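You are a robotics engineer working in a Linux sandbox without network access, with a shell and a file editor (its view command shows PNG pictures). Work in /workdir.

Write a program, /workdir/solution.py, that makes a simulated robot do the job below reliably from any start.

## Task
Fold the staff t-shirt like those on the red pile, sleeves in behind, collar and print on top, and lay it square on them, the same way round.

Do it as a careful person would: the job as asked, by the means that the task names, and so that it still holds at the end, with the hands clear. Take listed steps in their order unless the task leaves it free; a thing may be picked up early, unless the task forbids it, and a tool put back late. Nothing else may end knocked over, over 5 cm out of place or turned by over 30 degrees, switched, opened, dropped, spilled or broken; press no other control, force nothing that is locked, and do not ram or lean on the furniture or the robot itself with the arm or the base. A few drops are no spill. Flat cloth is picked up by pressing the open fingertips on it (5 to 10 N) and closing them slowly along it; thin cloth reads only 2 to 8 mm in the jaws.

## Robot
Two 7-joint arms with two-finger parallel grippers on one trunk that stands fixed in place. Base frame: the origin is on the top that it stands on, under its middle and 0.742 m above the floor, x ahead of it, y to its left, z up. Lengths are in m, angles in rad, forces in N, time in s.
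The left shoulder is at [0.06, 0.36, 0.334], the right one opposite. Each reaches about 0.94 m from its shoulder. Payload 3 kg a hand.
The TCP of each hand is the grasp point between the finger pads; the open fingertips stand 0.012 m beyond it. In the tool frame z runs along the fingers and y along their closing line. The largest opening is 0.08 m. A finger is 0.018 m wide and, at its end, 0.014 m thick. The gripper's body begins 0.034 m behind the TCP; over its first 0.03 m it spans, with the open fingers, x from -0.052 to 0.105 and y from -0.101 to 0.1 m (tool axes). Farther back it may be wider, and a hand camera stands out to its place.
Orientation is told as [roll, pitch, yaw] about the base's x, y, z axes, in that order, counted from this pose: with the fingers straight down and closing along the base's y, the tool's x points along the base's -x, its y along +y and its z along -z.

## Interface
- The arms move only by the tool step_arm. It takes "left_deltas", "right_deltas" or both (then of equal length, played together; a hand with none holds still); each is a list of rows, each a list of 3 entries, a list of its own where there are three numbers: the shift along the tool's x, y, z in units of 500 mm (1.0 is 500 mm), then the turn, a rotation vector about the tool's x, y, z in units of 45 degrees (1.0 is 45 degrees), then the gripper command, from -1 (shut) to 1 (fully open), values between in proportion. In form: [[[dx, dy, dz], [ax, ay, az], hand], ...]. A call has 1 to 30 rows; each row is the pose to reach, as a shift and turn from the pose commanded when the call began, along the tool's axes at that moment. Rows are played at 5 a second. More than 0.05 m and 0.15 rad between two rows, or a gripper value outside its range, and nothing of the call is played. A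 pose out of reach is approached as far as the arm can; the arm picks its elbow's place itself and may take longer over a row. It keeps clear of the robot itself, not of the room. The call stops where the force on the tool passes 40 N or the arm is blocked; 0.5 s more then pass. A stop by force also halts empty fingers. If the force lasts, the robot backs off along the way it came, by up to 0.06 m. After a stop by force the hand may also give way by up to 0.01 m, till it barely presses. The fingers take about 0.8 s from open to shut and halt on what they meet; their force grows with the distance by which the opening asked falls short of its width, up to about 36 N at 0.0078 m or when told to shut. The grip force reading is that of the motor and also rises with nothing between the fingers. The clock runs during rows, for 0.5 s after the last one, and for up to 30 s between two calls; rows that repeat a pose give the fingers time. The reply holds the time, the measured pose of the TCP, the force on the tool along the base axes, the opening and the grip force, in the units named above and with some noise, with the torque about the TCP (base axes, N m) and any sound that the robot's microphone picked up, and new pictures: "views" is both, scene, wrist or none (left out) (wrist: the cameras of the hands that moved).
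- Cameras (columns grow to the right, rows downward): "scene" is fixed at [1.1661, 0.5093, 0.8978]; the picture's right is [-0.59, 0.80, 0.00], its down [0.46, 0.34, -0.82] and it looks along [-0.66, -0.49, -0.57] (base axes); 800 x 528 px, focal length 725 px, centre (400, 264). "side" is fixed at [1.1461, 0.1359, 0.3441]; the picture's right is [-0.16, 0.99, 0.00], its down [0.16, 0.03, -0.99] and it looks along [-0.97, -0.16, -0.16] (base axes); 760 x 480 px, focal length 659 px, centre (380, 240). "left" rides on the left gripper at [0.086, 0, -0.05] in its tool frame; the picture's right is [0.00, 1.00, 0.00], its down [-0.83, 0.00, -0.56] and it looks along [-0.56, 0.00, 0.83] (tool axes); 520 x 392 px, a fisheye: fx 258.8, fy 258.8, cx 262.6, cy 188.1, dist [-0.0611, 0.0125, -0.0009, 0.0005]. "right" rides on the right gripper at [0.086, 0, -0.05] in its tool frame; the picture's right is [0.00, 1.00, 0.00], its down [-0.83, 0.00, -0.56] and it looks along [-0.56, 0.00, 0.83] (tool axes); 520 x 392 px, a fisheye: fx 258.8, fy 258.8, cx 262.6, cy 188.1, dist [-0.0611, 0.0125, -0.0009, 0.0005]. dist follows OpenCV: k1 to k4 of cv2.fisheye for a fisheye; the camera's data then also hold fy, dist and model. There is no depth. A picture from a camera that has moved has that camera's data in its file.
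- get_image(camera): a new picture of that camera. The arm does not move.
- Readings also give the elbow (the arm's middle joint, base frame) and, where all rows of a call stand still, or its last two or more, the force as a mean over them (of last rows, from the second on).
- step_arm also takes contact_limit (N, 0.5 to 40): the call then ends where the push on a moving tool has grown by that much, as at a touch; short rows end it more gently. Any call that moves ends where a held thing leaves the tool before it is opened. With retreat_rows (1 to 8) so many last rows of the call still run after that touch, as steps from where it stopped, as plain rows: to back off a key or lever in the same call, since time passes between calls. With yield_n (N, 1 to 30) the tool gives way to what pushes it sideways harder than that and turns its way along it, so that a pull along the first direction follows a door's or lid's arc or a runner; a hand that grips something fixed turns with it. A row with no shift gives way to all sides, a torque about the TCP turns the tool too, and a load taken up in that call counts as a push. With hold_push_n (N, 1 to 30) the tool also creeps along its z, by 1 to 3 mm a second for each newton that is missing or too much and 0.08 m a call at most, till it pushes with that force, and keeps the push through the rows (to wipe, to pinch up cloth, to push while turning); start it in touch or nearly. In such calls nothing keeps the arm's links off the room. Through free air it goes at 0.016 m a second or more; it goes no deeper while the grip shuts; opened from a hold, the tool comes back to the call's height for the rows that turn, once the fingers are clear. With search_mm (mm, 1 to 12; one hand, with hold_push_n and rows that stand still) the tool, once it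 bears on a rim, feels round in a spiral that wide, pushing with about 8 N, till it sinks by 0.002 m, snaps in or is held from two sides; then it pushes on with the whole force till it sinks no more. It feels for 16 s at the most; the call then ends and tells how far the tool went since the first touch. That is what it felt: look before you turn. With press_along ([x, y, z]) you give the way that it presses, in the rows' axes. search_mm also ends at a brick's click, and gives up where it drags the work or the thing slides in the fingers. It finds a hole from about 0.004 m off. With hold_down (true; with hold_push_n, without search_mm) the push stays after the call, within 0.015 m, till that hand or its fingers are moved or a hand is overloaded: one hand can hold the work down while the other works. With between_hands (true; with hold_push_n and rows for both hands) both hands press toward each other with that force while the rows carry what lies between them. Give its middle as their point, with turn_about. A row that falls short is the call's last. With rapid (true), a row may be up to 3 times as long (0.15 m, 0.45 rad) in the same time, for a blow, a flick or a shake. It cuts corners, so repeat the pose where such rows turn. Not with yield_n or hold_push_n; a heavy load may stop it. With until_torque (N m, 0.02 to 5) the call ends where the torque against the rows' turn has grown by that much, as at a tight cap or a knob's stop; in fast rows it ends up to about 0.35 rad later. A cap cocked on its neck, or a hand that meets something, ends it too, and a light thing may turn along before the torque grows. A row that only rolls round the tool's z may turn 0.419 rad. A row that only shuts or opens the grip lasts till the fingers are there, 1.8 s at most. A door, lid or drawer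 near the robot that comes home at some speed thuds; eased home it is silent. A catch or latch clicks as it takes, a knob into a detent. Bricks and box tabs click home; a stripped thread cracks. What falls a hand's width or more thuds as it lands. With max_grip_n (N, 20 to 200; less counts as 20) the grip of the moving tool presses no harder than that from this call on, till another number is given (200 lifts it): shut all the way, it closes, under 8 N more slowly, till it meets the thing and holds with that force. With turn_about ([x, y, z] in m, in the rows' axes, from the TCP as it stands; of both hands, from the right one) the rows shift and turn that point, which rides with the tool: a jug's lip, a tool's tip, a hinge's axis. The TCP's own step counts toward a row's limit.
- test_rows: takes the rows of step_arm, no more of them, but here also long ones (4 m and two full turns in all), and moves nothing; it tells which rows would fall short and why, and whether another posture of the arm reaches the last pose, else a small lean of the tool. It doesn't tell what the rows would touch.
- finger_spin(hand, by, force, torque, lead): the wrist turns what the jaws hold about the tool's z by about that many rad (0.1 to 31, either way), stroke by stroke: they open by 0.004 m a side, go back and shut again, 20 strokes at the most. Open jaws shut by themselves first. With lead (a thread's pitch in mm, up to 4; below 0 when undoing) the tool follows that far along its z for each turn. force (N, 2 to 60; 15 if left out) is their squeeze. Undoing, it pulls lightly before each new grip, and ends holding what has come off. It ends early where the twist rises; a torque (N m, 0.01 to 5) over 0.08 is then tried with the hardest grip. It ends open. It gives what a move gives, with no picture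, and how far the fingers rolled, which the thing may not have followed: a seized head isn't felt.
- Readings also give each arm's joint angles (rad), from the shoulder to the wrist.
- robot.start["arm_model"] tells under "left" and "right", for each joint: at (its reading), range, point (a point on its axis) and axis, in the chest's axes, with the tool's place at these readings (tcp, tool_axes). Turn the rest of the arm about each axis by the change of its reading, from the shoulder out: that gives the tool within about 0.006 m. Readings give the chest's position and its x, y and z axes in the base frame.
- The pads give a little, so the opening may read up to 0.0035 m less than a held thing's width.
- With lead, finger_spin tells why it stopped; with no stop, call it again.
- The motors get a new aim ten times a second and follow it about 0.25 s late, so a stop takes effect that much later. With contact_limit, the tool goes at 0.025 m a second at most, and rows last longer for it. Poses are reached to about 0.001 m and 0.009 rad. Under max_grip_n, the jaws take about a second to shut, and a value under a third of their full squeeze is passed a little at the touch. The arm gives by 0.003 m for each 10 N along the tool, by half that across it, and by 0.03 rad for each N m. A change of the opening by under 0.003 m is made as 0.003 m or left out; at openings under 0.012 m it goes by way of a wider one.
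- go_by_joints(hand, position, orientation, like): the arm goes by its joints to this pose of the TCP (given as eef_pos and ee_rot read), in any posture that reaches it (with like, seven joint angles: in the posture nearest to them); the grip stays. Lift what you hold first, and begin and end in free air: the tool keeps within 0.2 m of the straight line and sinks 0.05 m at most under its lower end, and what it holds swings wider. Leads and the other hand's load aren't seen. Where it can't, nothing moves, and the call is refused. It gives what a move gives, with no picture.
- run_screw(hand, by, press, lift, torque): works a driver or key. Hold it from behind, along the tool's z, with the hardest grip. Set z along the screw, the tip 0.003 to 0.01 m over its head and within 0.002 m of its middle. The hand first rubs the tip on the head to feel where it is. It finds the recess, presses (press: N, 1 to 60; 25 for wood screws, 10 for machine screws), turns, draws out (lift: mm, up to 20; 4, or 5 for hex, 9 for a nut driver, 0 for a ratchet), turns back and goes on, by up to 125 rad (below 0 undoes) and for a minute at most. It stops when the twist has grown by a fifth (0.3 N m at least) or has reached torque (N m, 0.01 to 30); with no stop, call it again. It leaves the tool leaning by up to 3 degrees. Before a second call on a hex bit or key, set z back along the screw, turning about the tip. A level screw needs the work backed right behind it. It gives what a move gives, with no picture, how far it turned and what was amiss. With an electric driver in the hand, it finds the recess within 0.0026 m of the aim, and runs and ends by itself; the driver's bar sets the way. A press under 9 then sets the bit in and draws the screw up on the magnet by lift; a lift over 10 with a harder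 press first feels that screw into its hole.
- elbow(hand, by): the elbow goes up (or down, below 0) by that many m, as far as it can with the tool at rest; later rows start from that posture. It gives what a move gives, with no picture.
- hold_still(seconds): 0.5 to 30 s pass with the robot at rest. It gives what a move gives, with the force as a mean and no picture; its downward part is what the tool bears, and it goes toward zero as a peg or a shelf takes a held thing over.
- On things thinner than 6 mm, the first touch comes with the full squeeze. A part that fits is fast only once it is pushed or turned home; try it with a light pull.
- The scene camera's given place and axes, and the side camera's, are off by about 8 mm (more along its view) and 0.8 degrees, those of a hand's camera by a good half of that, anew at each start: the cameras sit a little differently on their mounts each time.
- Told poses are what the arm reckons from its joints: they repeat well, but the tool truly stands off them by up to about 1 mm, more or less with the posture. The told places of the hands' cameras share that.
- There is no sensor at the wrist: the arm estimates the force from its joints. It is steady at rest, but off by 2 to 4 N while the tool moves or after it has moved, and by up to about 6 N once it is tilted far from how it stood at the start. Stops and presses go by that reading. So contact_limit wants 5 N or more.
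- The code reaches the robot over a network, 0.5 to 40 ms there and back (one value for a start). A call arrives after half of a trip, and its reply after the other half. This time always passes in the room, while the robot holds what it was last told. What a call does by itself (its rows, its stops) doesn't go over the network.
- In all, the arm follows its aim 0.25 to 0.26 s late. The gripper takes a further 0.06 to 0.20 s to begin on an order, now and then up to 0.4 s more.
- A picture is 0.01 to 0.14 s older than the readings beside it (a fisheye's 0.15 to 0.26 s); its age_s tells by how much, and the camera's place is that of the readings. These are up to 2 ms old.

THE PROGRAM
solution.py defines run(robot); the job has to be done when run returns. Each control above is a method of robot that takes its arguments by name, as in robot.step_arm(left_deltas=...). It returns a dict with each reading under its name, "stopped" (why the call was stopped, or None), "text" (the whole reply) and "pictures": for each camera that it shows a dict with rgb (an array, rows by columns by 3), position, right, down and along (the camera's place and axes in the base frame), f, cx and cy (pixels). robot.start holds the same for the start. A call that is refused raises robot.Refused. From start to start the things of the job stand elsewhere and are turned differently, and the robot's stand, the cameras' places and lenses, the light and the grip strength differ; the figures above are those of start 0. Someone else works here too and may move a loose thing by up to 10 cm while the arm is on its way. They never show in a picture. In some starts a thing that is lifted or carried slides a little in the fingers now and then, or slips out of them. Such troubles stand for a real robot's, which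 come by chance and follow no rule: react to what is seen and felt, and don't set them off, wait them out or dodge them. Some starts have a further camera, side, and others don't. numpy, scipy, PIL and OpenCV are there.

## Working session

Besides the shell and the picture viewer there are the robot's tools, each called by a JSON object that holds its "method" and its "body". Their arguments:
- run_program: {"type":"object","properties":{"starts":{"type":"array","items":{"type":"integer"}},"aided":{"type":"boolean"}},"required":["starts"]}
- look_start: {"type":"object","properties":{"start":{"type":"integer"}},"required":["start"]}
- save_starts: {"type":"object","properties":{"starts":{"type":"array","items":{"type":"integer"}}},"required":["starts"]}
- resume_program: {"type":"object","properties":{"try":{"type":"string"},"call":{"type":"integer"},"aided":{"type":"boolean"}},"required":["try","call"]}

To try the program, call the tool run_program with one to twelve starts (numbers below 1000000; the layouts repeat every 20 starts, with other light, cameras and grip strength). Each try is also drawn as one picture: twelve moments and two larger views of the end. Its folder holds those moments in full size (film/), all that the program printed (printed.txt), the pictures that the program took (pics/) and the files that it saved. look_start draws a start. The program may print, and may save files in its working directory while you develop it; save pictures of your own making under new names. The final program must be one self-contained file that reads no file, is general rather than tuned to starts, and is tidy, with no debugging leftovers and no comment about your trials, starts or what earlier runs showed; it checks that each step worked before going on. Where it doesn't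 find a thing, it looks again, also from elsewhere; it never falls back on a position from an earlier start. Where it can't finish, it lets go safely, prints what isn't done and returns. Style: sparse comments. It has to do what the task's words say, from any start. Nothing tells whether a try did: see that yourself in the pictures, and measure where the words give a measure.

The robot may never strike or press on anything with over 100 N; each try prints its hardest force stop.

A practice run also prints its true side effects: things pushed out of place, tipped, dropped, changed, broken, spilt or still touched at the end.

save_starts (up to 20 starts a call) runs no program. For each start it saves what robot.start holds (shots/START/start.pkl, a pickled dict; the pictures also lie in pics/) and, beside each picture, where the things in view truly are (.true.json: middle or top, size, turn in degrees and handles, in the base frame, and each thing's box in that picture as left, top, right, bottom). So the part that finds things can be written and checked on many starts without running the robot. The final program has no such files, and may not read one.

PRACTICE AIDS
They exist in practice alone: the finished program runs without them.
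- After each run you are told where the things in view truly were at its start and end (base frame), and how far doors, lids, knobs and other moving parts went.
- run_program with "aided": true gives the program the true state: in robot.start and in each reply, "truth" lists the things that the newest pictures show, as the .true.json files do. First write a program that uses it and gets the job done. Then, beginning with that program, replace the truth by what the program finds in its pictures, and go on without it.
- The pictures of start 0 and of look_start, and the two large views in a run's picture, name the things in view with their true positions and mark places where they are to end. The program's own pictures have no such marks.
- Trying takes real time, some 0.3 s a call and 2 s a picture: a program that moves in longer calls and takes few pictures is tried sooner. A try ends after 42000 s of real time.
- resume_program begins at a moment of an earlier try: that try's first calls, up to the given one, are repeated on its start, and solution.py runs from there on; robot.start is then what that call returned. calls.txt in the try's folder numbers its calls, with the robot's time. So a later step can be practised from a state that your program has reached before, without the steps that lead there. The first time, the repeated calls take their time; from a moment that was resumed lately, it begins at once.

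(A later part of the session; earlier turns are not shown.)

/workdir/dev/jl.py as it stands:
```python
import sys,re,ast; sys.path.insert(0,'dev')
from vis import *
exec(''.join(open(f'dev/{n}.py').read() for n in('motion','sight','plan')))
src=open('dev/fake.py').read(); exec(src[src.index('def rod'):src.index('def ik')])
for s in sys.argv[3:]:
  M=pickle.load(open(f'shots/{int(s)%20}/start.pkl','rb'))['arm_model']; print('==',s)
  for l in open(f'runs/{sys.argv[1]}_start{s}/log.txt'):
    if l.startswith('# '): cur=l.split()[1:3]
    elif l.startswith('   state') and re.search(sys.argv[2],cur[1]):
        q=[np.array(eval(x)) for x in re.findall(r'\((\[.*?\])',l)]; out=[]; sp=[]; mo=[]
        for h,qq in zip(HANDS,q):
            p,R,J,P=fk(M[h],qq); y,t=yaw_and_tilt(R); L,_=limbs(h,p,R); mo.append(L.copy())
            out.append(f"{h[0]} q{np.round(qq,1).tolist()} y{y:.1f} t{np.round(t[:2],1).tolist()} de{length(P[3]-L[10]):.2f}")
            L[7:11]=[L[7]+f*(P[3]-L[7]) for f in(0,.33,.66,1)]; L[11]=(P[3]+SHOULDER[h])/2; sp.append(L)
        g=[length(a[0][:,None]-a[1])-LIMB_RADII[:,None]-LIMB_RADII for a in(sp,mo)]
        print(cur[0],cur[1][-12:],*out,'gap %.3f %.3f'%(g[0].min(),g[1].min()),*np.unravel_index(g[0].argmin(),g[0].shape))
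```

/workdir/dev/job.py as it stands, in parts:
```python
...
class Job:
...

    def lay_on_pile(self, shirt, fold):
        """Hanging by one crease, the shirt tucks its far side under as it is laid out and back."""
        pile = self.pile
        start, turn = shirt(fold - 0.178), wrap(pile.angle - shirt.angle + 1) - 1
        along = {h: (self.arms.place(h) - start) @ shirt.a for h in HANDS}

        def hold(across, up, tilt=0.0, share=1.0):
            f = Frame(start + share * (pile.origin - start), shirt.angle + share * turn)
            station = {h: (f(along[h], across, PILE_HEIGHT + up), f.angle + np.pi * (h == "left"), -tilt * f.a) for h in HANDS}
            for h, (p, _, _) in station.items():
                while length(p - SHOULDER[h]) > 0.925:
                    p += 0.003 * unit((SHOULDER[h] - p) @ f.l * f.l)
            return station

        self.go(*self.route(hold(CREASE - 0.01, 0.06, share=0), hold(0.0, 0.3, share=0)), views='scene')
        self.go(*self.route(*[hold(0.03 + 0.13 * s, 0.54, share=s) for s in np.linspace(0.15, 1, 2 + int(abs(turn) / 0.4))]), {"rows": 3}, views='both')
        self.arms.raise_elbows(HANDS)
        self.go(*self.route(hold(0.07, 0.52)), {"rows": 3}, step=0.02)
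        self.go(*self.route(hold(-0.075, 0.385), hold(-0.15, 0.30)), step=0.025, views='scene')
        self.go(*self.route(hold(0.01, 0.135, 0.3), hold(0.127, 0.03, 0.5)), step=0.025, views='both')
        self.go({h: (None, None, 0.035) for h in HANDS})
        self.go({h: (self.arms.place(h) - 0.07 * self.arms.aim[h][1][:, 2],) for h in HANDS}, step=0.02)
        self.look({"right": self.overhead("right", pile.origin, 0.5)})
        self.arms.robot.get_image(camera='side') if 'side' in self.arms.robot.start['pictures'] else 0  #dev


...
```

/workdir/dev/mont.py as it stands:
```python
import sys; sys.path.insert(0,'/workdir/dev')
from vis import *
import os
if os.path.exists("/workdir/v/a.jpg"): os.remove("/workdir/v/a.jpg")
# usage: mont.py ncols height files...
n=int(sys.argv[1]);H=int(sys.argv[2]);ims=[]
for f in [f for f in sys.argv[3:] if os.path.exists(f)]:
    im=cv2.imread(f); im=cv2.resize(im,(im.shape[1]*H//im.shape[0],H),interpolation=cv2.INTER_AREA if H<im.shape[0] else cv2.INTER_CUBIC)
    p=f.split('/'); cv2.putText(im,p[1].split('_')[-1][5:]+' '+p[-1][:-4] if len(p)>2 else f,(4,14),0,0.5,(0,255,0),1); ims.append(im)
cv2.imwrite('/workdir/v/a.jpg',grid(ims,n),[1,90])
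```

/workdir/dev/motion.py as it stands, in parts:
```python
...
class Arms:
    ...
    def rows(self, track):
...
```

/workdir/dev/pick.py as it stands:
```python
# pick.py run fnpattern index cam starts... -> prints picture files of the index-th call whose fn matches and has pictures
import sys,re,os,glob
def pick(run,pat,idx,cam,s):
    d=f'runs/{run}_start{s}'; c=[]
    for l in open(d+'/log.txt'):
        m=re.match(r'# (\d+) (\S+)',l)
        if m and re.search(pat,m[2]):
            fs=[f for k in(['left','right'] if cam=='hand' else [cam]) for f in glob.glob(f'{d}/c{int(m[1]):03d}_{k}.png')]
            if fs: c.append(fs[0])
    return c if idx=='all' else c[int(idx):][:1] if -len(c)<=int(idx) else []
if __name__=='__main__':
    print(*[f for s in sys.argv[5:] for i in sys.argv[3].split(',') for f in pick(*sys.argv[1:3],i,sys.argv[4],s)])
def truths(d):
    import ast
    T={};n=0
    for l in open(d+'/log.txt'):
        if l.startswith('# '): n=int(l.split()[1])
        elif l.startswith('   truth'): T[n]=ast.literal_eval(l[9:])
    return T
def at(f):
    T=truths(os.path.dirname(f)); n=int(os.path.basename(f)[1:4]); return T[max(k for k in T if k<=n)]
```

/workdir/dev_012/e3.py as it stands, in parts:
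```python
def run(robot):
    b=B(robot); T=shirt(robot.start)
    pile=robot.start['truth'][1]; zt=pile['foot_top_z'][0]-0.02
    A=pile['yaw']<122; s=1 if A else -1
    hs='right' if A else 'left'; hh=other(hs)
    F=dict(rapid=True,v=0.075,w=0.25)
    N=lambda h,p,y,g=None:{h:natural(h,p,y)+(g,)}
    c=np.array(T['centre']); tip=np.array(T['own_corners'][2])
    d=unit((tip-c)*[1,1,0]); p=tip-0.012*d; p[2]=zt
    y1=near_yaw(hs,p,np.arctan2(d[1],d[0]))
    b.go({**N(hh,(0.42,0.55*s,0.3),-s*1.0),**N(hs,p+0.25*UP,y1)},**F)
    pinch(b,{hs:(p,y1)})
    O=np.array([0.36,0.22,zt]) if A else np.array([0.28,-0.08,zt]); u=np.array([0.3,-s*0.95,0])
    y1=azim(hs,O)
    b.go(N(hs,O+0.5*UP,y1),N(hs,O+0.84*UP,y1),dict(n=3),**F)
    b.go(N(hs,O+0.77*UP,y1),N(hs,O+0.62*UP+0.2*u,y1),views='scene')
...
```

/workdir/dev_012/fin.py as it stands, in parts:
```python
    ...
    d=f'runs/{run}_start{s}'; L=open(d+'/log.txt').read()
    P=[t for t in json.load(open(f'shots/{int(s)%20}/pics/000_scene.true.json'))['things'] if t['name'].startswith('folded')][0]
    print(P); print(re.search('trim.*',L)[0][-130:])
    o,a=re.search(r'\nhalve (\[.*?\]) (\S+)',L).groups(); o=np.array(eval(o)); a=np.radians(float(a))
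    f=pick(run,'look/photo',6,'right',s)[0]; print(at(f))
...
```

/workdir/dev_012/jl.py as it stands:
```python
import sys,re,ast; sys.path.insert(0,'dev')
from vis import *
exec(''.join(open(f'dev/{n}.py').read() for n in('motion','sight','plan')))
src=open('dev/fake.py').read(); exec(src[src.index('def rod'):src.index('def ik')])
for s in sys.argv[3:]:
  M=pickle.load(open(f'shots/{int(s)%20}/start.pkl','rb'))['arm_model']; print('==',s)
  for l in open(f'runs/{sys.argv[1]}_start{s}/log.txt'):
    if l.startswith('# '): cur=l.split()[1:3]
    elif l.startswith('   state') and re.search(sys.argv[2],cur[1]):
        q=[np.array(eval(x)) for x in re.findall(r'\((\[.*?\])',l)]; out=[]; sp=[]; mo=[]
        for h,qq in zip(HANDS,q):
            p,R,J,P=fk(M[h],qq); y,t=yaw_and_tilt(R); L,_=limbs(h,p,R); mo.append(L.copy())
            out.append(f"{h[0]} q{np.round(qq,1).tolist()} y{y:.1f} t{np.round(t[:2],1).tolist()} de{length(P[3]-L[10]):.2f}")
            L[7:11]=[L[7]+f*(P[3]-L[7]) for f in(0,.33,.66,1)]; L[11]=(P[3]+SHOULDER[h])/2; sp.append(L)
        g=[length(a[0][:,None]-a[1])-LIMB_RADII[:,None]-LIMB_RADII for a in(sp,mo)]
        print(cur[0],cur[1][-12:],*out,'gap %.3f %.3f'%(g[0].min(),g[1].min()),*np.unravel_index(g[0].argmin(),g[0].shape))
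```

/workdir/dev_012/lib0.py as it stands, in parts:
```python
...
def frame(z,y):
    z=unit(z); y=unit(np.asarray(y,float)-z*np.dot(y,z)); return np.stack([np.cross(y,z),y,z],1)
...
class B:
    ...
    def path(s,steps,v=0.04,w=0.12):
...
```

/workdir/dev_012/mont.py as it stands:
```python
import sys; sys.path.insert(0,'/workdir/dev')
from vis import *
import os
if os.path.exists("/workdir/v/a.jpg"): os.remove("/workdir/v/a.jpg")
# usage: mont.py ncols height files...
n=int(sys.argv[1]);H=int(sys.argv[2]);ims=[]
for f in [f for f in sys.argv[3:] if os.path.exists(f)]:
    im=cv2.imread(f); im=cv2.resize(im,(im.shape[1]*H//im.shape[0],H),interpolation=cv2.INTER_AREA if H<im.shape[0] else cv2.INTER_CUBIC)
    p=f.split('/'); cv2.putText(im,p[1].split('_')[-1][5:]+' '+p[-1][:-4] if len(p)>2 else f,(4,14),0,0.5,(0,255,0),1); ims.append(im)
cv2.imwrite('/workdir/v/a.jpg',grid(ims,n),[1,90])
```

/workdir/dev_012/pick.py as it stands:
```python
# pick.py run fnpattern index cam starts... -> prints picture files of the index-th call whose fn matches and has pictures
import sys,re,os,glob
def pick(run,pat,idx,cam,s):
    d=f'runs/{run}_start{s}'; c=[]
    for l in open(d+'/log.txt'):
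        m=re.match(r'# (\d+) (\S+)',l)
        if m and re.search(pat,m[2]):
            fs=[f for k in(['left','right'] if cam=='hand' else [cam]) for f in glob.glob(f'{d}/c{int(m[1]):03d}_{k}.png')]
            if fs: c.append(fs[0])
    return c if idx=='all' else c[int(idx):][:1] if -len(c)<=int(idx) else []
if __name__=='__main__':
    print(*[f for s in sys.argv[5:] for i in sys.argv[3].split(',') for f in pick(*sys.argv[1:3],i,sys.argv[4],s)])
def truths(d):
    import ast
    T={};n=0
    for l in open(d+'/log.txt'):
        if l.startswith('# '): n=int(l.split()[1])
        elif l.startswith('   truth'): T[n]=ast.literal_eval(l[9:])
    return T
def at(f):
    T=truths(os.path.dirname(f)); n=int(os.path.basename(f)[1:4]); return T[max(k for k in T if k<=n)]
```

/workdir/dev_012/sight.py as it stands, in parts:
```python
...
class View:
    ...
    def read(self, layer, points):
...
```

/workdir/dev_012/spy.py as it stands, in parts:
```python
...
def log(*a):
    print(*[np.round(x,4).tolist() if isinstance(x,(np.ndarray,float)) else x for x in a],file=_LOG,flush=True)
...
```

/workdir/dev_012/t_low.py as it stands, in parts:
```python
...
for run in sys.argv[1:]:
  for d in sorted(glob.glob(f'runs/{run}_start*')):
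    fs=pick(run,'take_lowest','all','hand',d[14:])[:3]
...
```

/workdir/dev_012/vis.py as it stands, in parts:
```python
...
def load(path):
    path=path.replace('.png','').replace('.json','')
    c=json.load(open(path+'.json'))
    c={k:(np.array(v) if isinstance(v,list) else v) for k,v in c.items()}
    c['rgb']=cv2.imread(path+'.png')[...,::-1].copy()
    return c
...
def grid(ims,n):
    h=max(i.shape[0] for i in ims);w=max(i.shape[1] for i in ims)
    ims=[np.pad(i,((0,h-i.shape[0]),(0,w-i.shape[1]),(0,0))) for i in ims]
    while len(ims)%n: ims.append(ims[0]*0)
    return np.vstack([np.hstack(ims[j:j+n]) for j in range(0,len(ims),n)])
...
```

```bash
cd /workdir && cat > dev/hem.py <<'EOF'
# hem.py run [starts]: truth keypoints in the halving frame (cm), and in the pile frame at the end
import sys,re,ast,glob,json,numpy as np
run=sys.argv[1]
starts=sys.argv[2:] or sorted((d.split('start')[1] for d in glob.glob(f'runs/{run}_start*')),key=int)
def loc(p,o,a,z=False):
    d=np.array(p[:2])-o[:2]; v=[d@[np.cos(a),np.sin(a)],d@[-np.sin(a),np.cos(a)]]+([p[2]] if z else [])
    return '('+','.join('%.0f'%(100*x) for x in v)+')'
def show(t,o,a,z=False): return ' '.join(n+loc(c,o,a,z) for n,c in zip(('H0','H1','S2','S3','N'),t['own_corners']+[t['neck']]))
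for s in starts:
    L=open(f'runs/{run}_start{s}/log.txt').read().split('\n'); o=None; rows=[]; cur=''; last=None
    for l in L:
        m=re.match(r'halve (\[.*?\]) (\S+)',l)
        if m: o=np.array(eval(m[1])); a=np.radians(float(m[2])); rows=[]
        if l.startswith('# '): cur=l
        if l.startswith('   truth'):
            last=ast.literal_eval(l[9:])
            if o is not None and 'halve' in cur.split()[2]: rows.append((cur,last))
    if not rows: continue
    print('==',s,*[l for l in L if re.match(r'\d+ \{',l)])
    hang=[r for r in rows if r[1]['neck'][2]>.5]
    if hang: print('  hang',show(hang[-1][1],o,a,1),'hand',[loc(eval(p),o,a,1) for p in re.findall(r'[lr](\[.*?\]) w',hang[-1][0])])
    print('  half',show(rows[-1][1],o,a),*[l[:6]+l[l.rindex('] ',0,l.rindex('[')):] for l in L if l.startswith('crease')][-1:])
    if 'lay_on_pile' in '\n'.join(L):
        P=[t for t in json.load(open(f'shots/{int(s)%20}/pics/000_scene.true.json'))['things'] if t['name'].startswith('folded')][0]
        o=np.array(P['centre']); a=np.radians(P['yaw']-90)
        print('  end ',show(last,o,a),'corners',*[loc(c,o,a) for c in last['corners']],'top',last['top_z'],'open',last['lies_open'])
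EOF
python3 dev/hem.py 012; python3 dev/hem.py 014; grep -n "def halve" -A28 dev_012/job.py
```

```text
== 4
  hang H0(13,-20,4) H1(5,18,12) S2(2,16,68) S3(2,-19,37) N(1,-15,66) hand ['(3,16,69)', '(3,-16,68)']
  half H0(13,-20) H1(8,15) S2(3,15) S3(25,-19) N(4,-13) crease] 0.27 [0.418, 0.349, 0.272] 0.2565
  end  H0(-4,8) H1(-9,15) S2(-14,17) S3(17,10) N(-9,-13) corners (-14,18) (-10,-13) (21,-13) (20,10) top 0.074 open 0.29
== 5
  hang H0(15,-14,12) H1(-2,19,20) S2(7,22,58) S3(8,-23,53) N(-1,0,62) hand ['(3,17,68)', '(3,-17,68)']
  half H0(13,-13) H1(12,15) S2(10,26) S3(18,-27) N(-0,-0) crease] 0.33 [0.372, 0.367, 0.333] 0.2075
  end  H0(4,-1) H1(9,-2) S2(-13,1) S3(0,8) N(-16,-1) corners (-15,13) (-16,-11) (19,-12) (17,14) top 0.098 open 0.29
== 8
  hang H0(12,-15,7) H1(6,13,13) S2(6,6,60) S3(1,-15,49) N(-1,0,64) hand ['(3,16,68)', '(3,-16,68)']
  half H0(10,-16) H1(11,11) S2(11,6) S3(20,-16) N(-0,1) crease] 0.326 [0.342, 0.183, 0.328] 0.2168
  end  H0(14,9) H1(22,-6) S2(-7,-8) S3(2,12) N(-11,-4) corners (-16,-12) (22,-16) (14,9) (-14,-2) top 0.224 open 0.23
== 12
  hang H0(8,-22,7) H1(8,16,9) S2(1,19,52) S3(3,-16,49) N(0,-1,64) hand ['(3,17,68)', '(3,-17,68)']
  half H0(9,-22) H1(11,16) S2(16,19) S3(21,-17) N(1,-1) crease] 0.321 [0.267, 0.326, 0.321] 0.2137
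  end  H0(-10,2) H1(-7,10) S2(-2,10) S3(-4,8) N(-17,1) corners (-15,15) (-17,-12) (16,-12) (17,14) top 0.082 open 0.29
== 14
  hang H0(11,-16,8) H1(1,20,20) S2(-3,20,54) S3(1,-18,50) N(-1,0,65) hand ['(3,17,68)', '(3,-17,68)']
  half H0(5,-14) H1(18,23) S2(8,20) S3(21,-19) N(1,0) crease] 0.331 [0.349, 0.339, 0.331] 0.2229
  end  H0(13,6) H1(20,-4) S2(-11,-1) S3(-9,10) N(-17,-0) corners (-14,15) (-16,-12) (18,-12) (19,11) top 0.103 open 0.3
== 15
  hang H0(13,-16,3) H1(4,18,13) S2(1,17,68) S3(0,-22,37) N(1,-14,66) hand ['(3,17,68)', '(3,-17,68)']
  half H0(13,-16) H1(16,19) S2(1,17) S3(32,-24) N(2,-13) crease] 0.275 [0.272, 0.336, 0.275] 0.2607
  end  H0(0,1) H1(-5,-2) S2(-15,17) S3(19,8) N(-10,-12) corners (-14,18) (-9,-13) (22,-12) (21,10) top 0.073 open 0.3
== 17
  hang H0(10,-23,9) H1(11,19,7) S2(-2,20,51) S3(0,-19,50) N(1,1,64) hand ['(3,17,68)', '(3,-17,68)']
  half H0(6,-24) H1(4,16) S2(14,22) S3(22,-19) N(3,-1) crease] 0.293 [0.311, 0.313, 0.294] 0.2072
  end  H0(-6,4) H1(-12,5) S2(-6,-1) S3(2,7) N(-15,-0) corners (-14,-11) (17,-11) (15,14) (-16,15) top 0.089 open 0.27
== 1 1 {'d': 0.125, 's': 0.008, 'v': 0.145, 'ro': 0.05}
  half H0(42,-42) H1(36,-25) S2(44,12) S3(24,-26) N(31,-12)
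== 2 2 {'d': 0.125, 's': 0, 'v': 0.07, 'ro': 0.05}
  hang H0(17,-16,10) H1(13,18,7) S2(5,18,50) S3(4,-18,52) N(2,1,62) hand ['(5,17,68)', '(5,-17,68)']
  half H0(14,-17) H1(8,16) S2(19,20) S3(21,-19) N(5,0) crease] 0.334 [0.333, 0.343, 0.335] 0.2572
  end  H0(-4,2) H1(-7,12) S2(-4,-2) S3(-3,4) N(-14,0) corners (-14,14) (-14,-15) (18,-13) (18,12) top 0.095 open 0.28
== 3 3 {'d': 0.125, 's': 0.016, 'v': 0.07, 'ro': 0.05}
  hang H0(12,-19,10) H1(2,17,19) S2(8,12,58) S3(2,-22,52) N(3,-1,64) hand ['(5,19,68)', '(5,-19,68)']
  half H0(11,-14) H1(16,15) S2(14,12) S3(18,-21) N(2,-0) crease] 0.325 [0.373, 0.356, 0.327] 0.1801
  end  H0(13,-4) H1(14,-10) S2(-3,-4) S3(5,5) N(-11,-10) corners (-14,-16) (23,-19) (22,-3) (-14,-1) top 0.25 open 0.21
== 4 4 {'d': 0.125, 's': 0.008, 'v': 0.07, 'ro': 0.05}
  hang H0(16,-18,12) H1(13,14,8) S2(-1,22,51) S3(3,-16,51) N(1,1,64) hand ['(5,18,68)', '(5,-18,68)']
  half H0(13,-20) H1(10,12) S2(11,24) S3(22,-17) N(4,-1) crease] 0.332 [0.369, 0.347, 0.332] 0.235
  end  H0(9,6) H1(10,-10) S2(-6,-0) S3(-0,5) N(-14,-2) corners (-14,15) (-13,-14) (24,-12) (19,13) top 0.102 open 0.3
== 7 7 {'d': 0.125, 's': 0.016, 'v': 0.145, 'ro': 0.05}
  hang H0(15,-18,9) H1(12,17,8) S2(3,19,51) S3(5,-21,50) N(2,0,67) hand ['(5,19,68)', '(5,-19,69)']
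  half H0(10,-16) H1(9,15) S2(17,19) S3(20,-21) N(5,7) crease] 0.363 [0.301, 0.359, 0.363] 0.234
  end  H0(-0,5) H1(-8,7) S2(-3,-4) S3(-5,4) N(-15,1) corners (-14,15) (-12,-13) (15,-14) (19,12) top 0.096 open 0.28
== 17 17 {'d': 0.125, 's': 0, 'v': 0.145, 'ro': 0.05}
  hang H0(11,-25,10) H1(13,17,8) S2(5,18,50) S3(4,-17,50) N(3,-0,64) hand ['(5,17,68)', '(5,-17,68)']
  half H0(8,-24) H1(10,17) S2(15,19) S3(21,-17) N(3,-2) crease] 0.325 [0.305, 0.326, 0.325] 0.1987
  end  H0(2,1) H1(-7,7) S2(-5,-4) S3(-4,3) N(-17,-1) corners (-15,-15) (21,-15) (18,13) (-16,14) top 0.078 open 0.34
== 18 18 {'d': 0.125, 's': 0.016, 'v': 0.07, 'ro': 0.05}
  hang H0(12,-17,8) H1(12,17,8) S2(6,20,49) S3(4,-16,50) N(1,0,66) hand ['(5,19,68)', '(5,-19,68)']
  half H0(8,-14) H1(11,18) S2(17,20) S3(21,-15) N(3,7) crease] 0.377 [0.336, 0.366, 0.377] 0.2285
  end  H0(-3,4) H1(-7,11) S2(0,9) S3(-8,-1) N(-17,-1) corners (-17,13) (-14,-14) (20,-10) (17,14) top 0.084 open 0.31
171:    def halve(self, neck, facing):
172-        """Hanging by its shoulders, the shirt is laid down hem first and then back over itself."""
173-        site, _ = halving_site(self.pile, self.brink, facing)
174-        half, level = 0.055 + 0.94 * VAR['d'], 0.003 + 0.34 * VAR['d']
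175-        drop, hem = BACK_LENGTH - level + 0.012, 2 * FOLDED_LENGTH - BACK_LENGTH
176-        log('halve',site.origin,np.degrees(site.angle),half,drop)  #dev
177-
178-        def hold(along, up, tilt=0.0):
179-            return {h: (site(along, facing * SIDE[h] * half, up), site.angle + np.pi * (h == "left" or facing < 0),
180-                        -tilt * site.l) for h in HANDS}
181-
182-        rise = {h: (self.arms.place(h) + 0.25 * UP + 0.1 * neck.a,) for h in HANDS}
183-        self.go(*self.route(rise, hold(0.12, drop + 0.08)), **FAST)
184-        self.go(*self.route(hold(hem - 0.01, drop + 0.06)), {"rows": 5}, views='both')
185-        self.arms.raise_elbows()
186-        self.go(*self.route(hold(hem, drop + 0.01), hold(hem + 0.14, drop - 0.10), hold(0.385, drop - 0.31)), step=0.03, views='scene')
187-        end = hold(level, 0.025, 0.3)
188-        for p, _, _ in end.values():
189-            p[2] += np.interp(pile_gap(self.pile, p), [0.04, 0.12, 0.14], [PILE_HEIGHT + 0.008, 0.012, 0])
190-        self.go(*self.route(hold(0.2, VAR['arc'])), step=0.03, views='scene')
191-        self.go(*self.route(end), step=0.03, views='scene')
192-        self.go({h: (None, None, 0.04) for h in HANDS})
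193-        return site
194-
195-    def take_crease(self, site):
196-        views = self.look_at(site(0.17, 0.03))
197-        cloth, ink = plan_view(views, self.table + 0.012)
198-        neck, _ = find_collar(loose_cloth(views, self.pile), site, 0.02)
199-        origin = (neck or site).origin
```

```bash
cd /workdir && ls runs/014_start2 | head -80 | tr '\n' ' '; ls runs/014_start2/film; ls runs/014_start*/c*side.png runs/012_start*/c*side.png | tail -30 | tr '\n' ' '; python3 dev/mont.py 5 270 $(for s in 2 18 17 4 7; do python3 dev/pick.py 014 lay_on_pile all scene $s;  python3 dev/pick.py 014 look/photo -1 scene $s; done)
```

```text
c001_left.json c001_left.png c001_right.json c001_right.png c001_scene.json c001_scene.png c002_left.json c002_left.png c002_right.json c002_right.png c002_scene.json c002_scene.png c003_left.json c003_left.png c003_right.json c003_right.png c003_scene.json c003_scene.png c004_left.json c004_left.png c004_right.json c004_right.png c004_scene.json c004_scene.png c005_left.json c005_left.png c005_right.json c005_right.png c005_scene.json c005_scene.png c008_left.json c008_left.png c008_scene.json c008_scene.png c010_right.json c010_right.png c010_scene.json c010_scene.png c011_right.json c011_right.png c011_scene.json c011_scene.png c012_right.json c012_right.png c012_scene.json c012_scene.png c017_scene.json c017_scene.png c020_right.json c020_right.png c020_scene.json c020_scene.png c026_left.json c026_left.png c026_right.json c026_right.png c026_scene.json c026_scene.png c028_left.json c028_left.png c028_right.json c028_right.png c028_scene.json c028_scene.png c029_scene.json c029_scene.png c030_left.json c030_left.png c030_right.json c030_right.png c030_scene.json c030_scene.png c031_scene.json c031_scene.png c033_left.json c033_left.png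 c033_right.json c033_right.png c033_scene.json c033_scene.png 00_0s.png
01_10s.png
02_18s.png
03_34s.png
04_45s.png
05_62s.png
06_74s.png
07_86s.png
08_94s.png
09_113s.png
10_121s.png
11_134s.png
runs/012_start12/c040_side.png runs/012_start12/c047_side.png runs/012_start14/c039_side.png runs/012_start14/c045_side.png runs/012_start15/c042_side.png runs/012_start15/c049_side.png runs/012_start17/c041_side.png runs/012_start17/c047_side.png runs/012_start4/c040_side.png runs/012_start4/c047_side.png runs/012_start5/c039_side.png runs/012_start5/c045_side.png runs/012_start8/c040_side.png runs/014_start17/c050_side.png runs/014_start18/c046_side.png runs/014_start2/c048_side.png runs/014_start4/c049_side.png runs/014_start7/c046_side.png 
```

View /workdir/v/a.jpg

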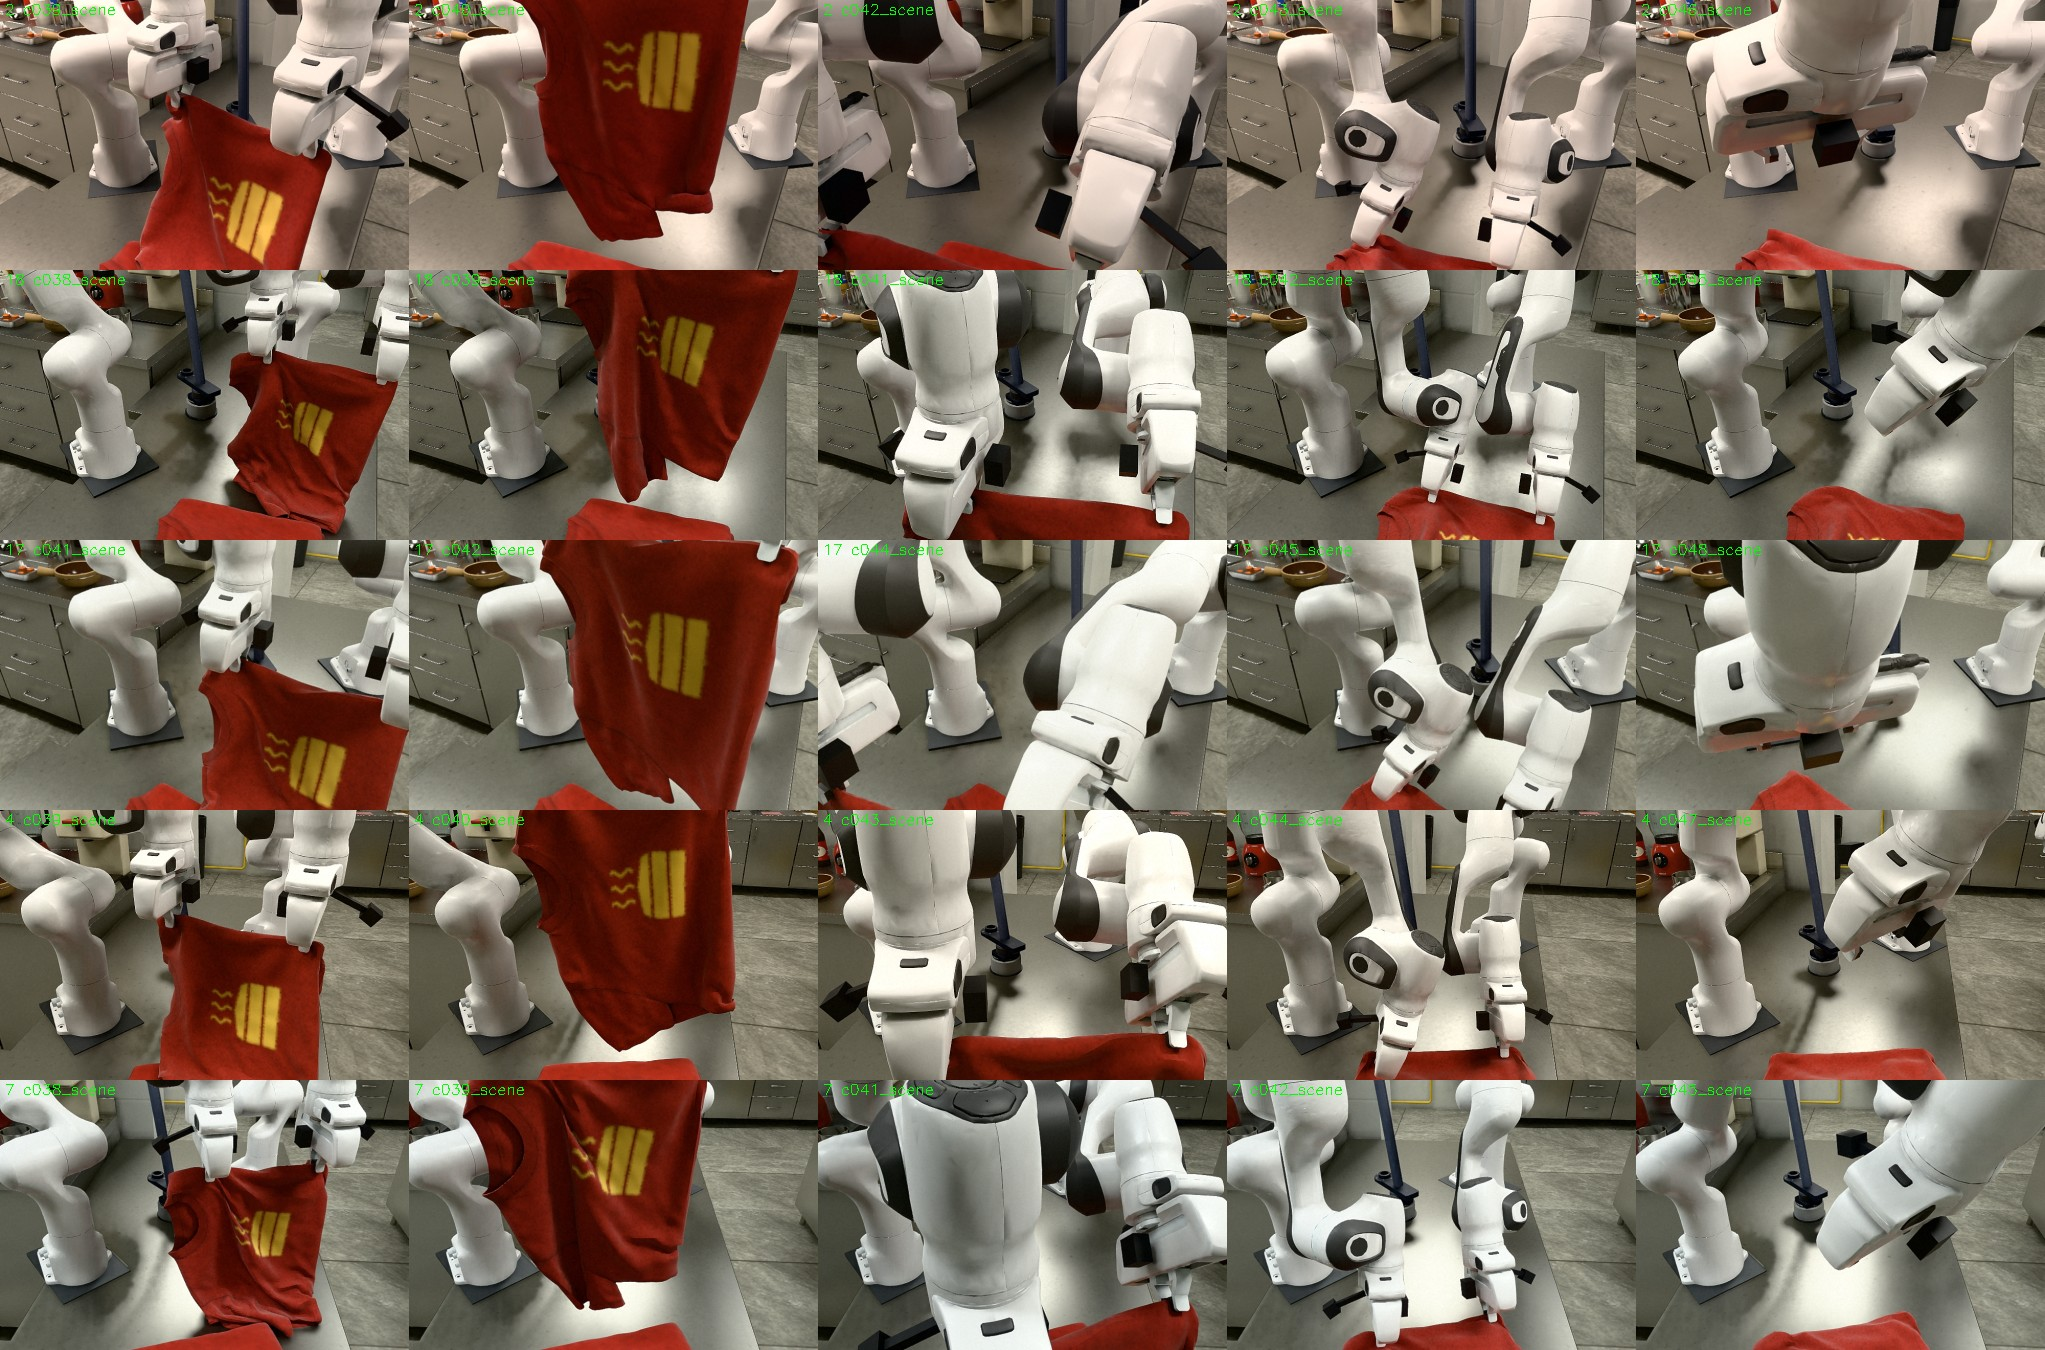

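```bash
cd /workdir && ls runs/014_start17/ | grep -v '^c0'; python3 - <<'EOF'
import cv2,glob,json,numpy as np,sys
sys.path.insert(0,'dev')
from vis import *
ims=[]
for f in ['runs/014_start2/c048_side.png','runs/014_start18/c046_side.png','runs/014_start17/c050_side.png','runs/014_start4/c049_side.png','runs/014_start7/c046_side.png','runs/012_start12/c047_side.png']:
    s=int(f.split('start')[1].split('/')[0]); c=json.load(open(f[:-3]+'json'))
    P=[t for t in json.load(open(f'shots/{s}/pics/000_scene.true.json'))['things'] if t['name'].startswith('folded')][0]
    d=np.array(P['centre'])-c['position']; z=d@c['along']; u=c['cx']+c['f']*(d@c['right'])/z; v=c['cy']+c['f']*(d@c['down'])/z
    k=640/(c['f']*.6/z); print(u,v,z)
    ims.append(cv2.warpAffine(cv2.imread(f),np.array([[k,0,320-k*u],[0,k,190-k*v]]),(640,360),flags=cv2.INTER_CUBIC))
cv2.imwrite('v/a.jpg',grid(ims,3))
EOF
```

```text
calls.txt
film
film.png
log.txt
pics
printed.txt
solution.py
188.21868684660583 320.3117994946937 0.9226800200000002
246.91917731129269 312.4627903818024 1.1893246999999998
168.85904166959594 391.81520846696844 0.77990701
280.0684135823525 442.7241672044719 0.68900406
231.19105160685956 324.74939578083684 1.23589675
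512.9226384599684 566.609238279769 0.5075371299999999
```

View /workdir/v/a.jpg

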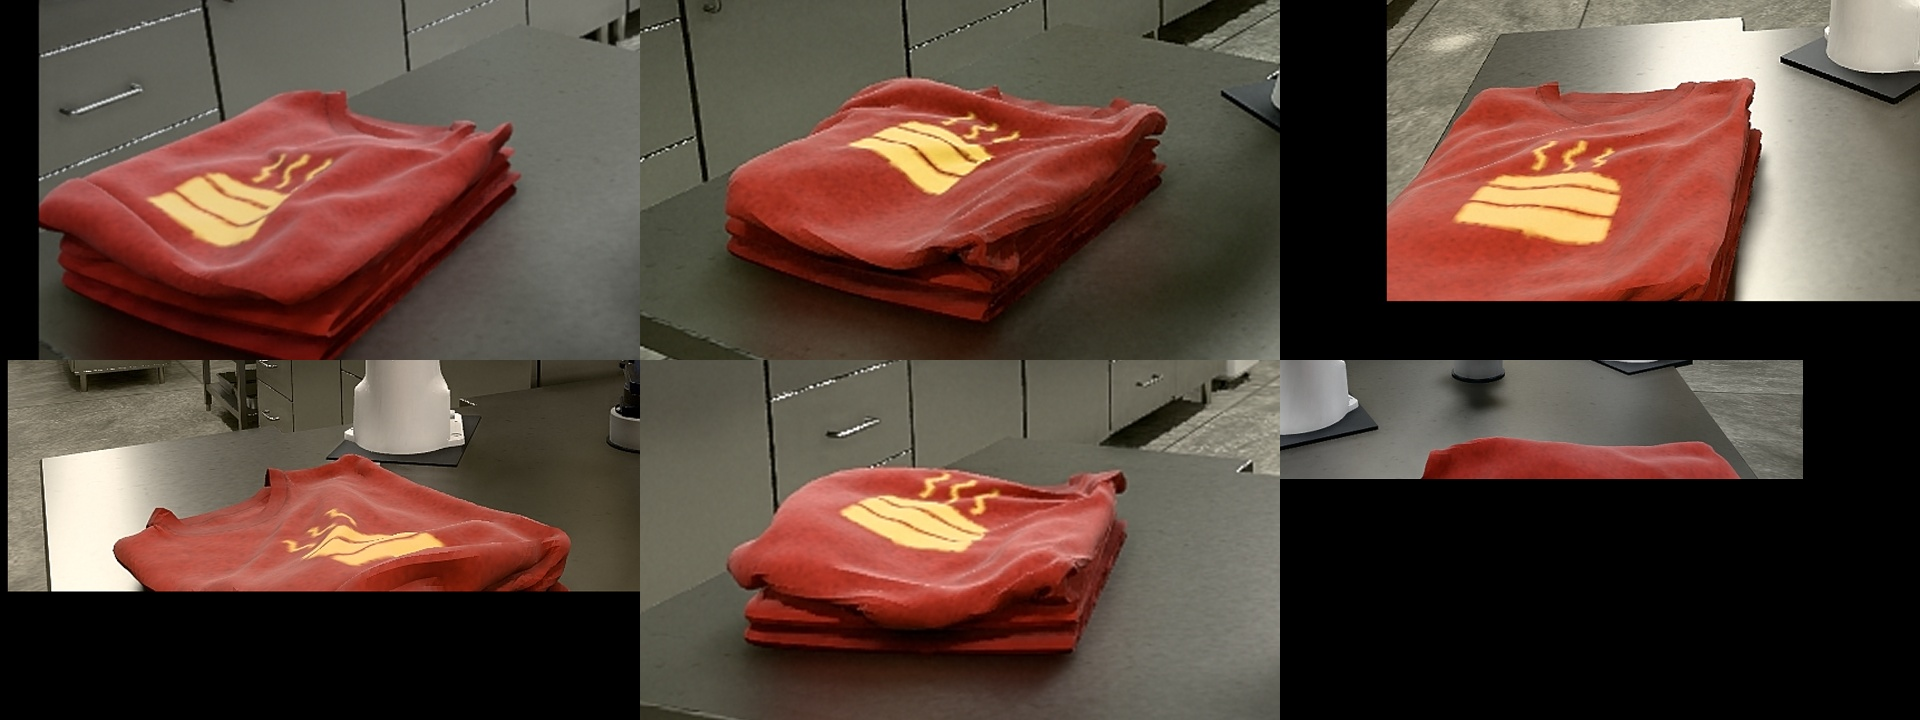

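```bash
cd /workdir
for s in 0 11 13 15 1 3; do echo == $s; grep -v 'truth\|state' runs/014_start$s/log.txt | grep -B3 'short by' | cut -c1-330 | tail -4; python3 dev/jl.py 014 . $s | tail -1; done
```

```text
== 0
# 21 take_shoulders/pinch t 66.3 l[0.408, 0.565, 0.025] w0.05   
# 22 take_shoulders/pinch t 67.8 l[0.408, 0.565, 0.012] w0.05  stopped in row 5 (left hand): the force on the tool changed by as much as was asked; the commanded pose now lies on the row's line, as far along as the tool got 
# 23 take_shoulders/pinch t 69.0 r[0.22, 0.129, 0.042] w0.0496   
# 24 take_shoulders/pinch t 71.9 r[0.259, 0.196, 0.146] w0.0496   ['right hand out of reach, approached as far as the arm can: row 9 (row 9: the arm would meet the other arm; short by 0.012 m and 0.192 rad)']
24 ulders/pinch l q[-0.2, 0.4, -0.2, 2.6, 0.6, 0.1, -0.9] y0.0 t[-0.0, 0.0] de0.05 r q[-1.3, -0.5, 2.5, 2.0, 0.4, 0.7, 0.6] y0.3 t[-0.0, 0.0] de0.08 gap 0.105 0.127 11 6
== 11
# 21 take_shoulders/pinch t 61.6 l[0.407, 0.564, 0.022] w0.05   
# 22 take_shoulders/pinch t 63.1 l[0.408, 0.565, 0.009] w0.05  stopped in row 5 (left hand): the force on the tool changed by as much as was asked; the commanded pose now lies on the row's line, as far along as the tool got 
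# 23 take_shoulders/pinch t 65.0 r[0.22, 0.128, 0.038] w0.0502   
# 24 take_shoulders/pinch t 67.9 r[0.26, 0.202, 0.142] w0.0502   ['right hand out of reach, approached as far as the arm can: row 9 (row 9: the arm would meet the other arm; short by 0.004 m and 0.07 rad)']
24 ulders/pinch l q[-0.0, 0.5, -0.3, 2.6, 0.9, 0.2, -1.2] y-0.0 t[-0.0, -0.0] de0.08 r q[-1.3, -0.5, 2.5, 2.0, 0.5, 0.8, 0.7] y0.2 t[-0.0, -0.0] de0.09 gap 0.086 0.124 11 6
== 13
# 20 take_shoulders/pinch t 65.0 l[0.444, 0.528, 0.018] w0.05   
# 21 take_shoulders/pinch t 66.6 l[0.444, 0.528, 0.006] w0.05  stopped in row 5 (left hand): the force on the tool changed by as much as was asked; the commanded pose now lies on the row's line, as far along as the tool got 
# 22 take_shoulders/pinch t 68.5 r[0.199, 0.126, 0.036] w0.0503   
# 23 take_shoulders/pinch t 71.3 r[0.249, 0.192, 0.139] w0.0503   ['right hand out of reach, approached as far as the arm can: row 9 (row 9: the arm would meet the other arm; short by 0.003 m and 0.052 rad)']
23 ulders/pinch l q[-0.3, 0.4, -0.1, 2.6, 0.3, 0.1, -0.7] y-0.1 t[-0.0, -0.0] de0.02 r q[-1.3, -0.5, 2.5, 2.1, 0.4, 0.7, 0.8] y0.1 t[-0.0, 0.0] de0.08 gap 0.105 0.115 11 6
== 15
trim {'left': array([-0.0037078 ,  0.00331191,  0.00083811]), 'right': array([-0.00065955,  0.00280177,  0.00033738])} (array([ 0.338 , -0.1335, -0.005 ]), np.float64(26.7), np.float64(1.0)) (array([ 0.3319, -0.1368, -0.005 ]), np.float64(26.6), np.float64(1.0))
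# 5 look/photograph t 21.4 l[0.36, 0.69, 0.36] w0.08 r[0.247, 0.234, 0.343] w0.08 ['scene', 'right', 'left']  
pinch {'right': ([0.238, 0.231, -0.005], -0.3, 0.18, 0.0, 0.0)}
# 6 lift_by_tip/pinch t 22.4 r[0.247, 0.233, 0.341] w0.08   ['right hand out of reach, approached as far as the arm can: row 1 (row 1: the arm would meet the other arm; short by 0.031 m and 0.227 rad)']
6 by_tip/pinch l q[-0.4, -0.4, -0.4, 2.3, -0.1, 1.1, -1.0] y-0.3 t[-0.0, 0.0] de0.04 r q[0.7, 0.6, 0.8, 1.3, -0.4, 1.7, 0.2] y1.3 t[-0.3, 0.1] de0.08 gap 0.089 0.070 11 2
== 1
# 24 take_shoulders/pinch t 74.1 r[0.216, 0.203, 0.015] w0.0497  stopped in row 4 (right hand): the force on the tool changed by as much as was asked; the commanded pose now lies on the row's line, as far along as the tool got 
# 25 take_shoulders/pinch t 76.5 l[0.422, 0.501, 0.011] w0.004 r[0.216, 0.203, 0.016] w0.0059 ['scene', 'right', 'left']  
halve [0.56, 0.25, -0.0057] 170.0 0.1805 0.6265
# 26 halve t 79.8 l[0.332, 0.546, 0.26] w0.004 r[0.142, 0.242, 0.222] w0.0055   ['right hand out of reach, approached as far as the arm can: row 5 (row 5: the arm would meet the other arm; short by 0.045 m and 0.175 rad)']
26 halve l q[-0.7, -0.6, 0.1, 2.8, 0.1, 0.9, -1.0] y-0.3 t[-0.0, 0.0] de0.02 r q[0.2, 0.5, 1.2, 2.3, -0.1, 0.2, 1.5] y-0.2 t[0.5, 0.3] de0.14 gap 0.117 0.123 11 3
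== 3
# 42 lay_on_pile/raise_elbows t 122.8 r[0.266, -0.1, 0.572] w0.0068   ['right hand out of reach, approached as far as the arm can: row 1']
# 43 lay_on_pile t 124.9 l[0.519, -0.202, 0.55] w0.0049 r[0.262, -0.191, 0.553] w0.0068   
# 44 lay_on_pile t 128.1 l[0.51, -0.421, 0.329] w0.0049 r[0.255, -0.41, 0.332] w0.0068 ['scene']  
# 45 lay_on_pile t 131.3 l[0.515, -0.3, 0.205] w0.0049 r[0.259, -0.295, 0.214] w0.0068 ['scene', 'right', 'left']  ['right hand out of reach, approached as far as the arm can: row 11 (row 11: the arm would meet the other arm; short by 0.007 m and 0.087 rad)']
45 lay_on_pile l q[0.9, 0.7, 0.1, 1.4, 0.3, 0.5, -2.5] y-3.2 t[-0.5, -0.1] de0.00 r q[1.1, -1.1, -0.8, 3.0, -0.8, 1.4, 1.0] y-0.0 t[-0.2, 0.2] de0.22 gap 0.045 0.045 7 5
```

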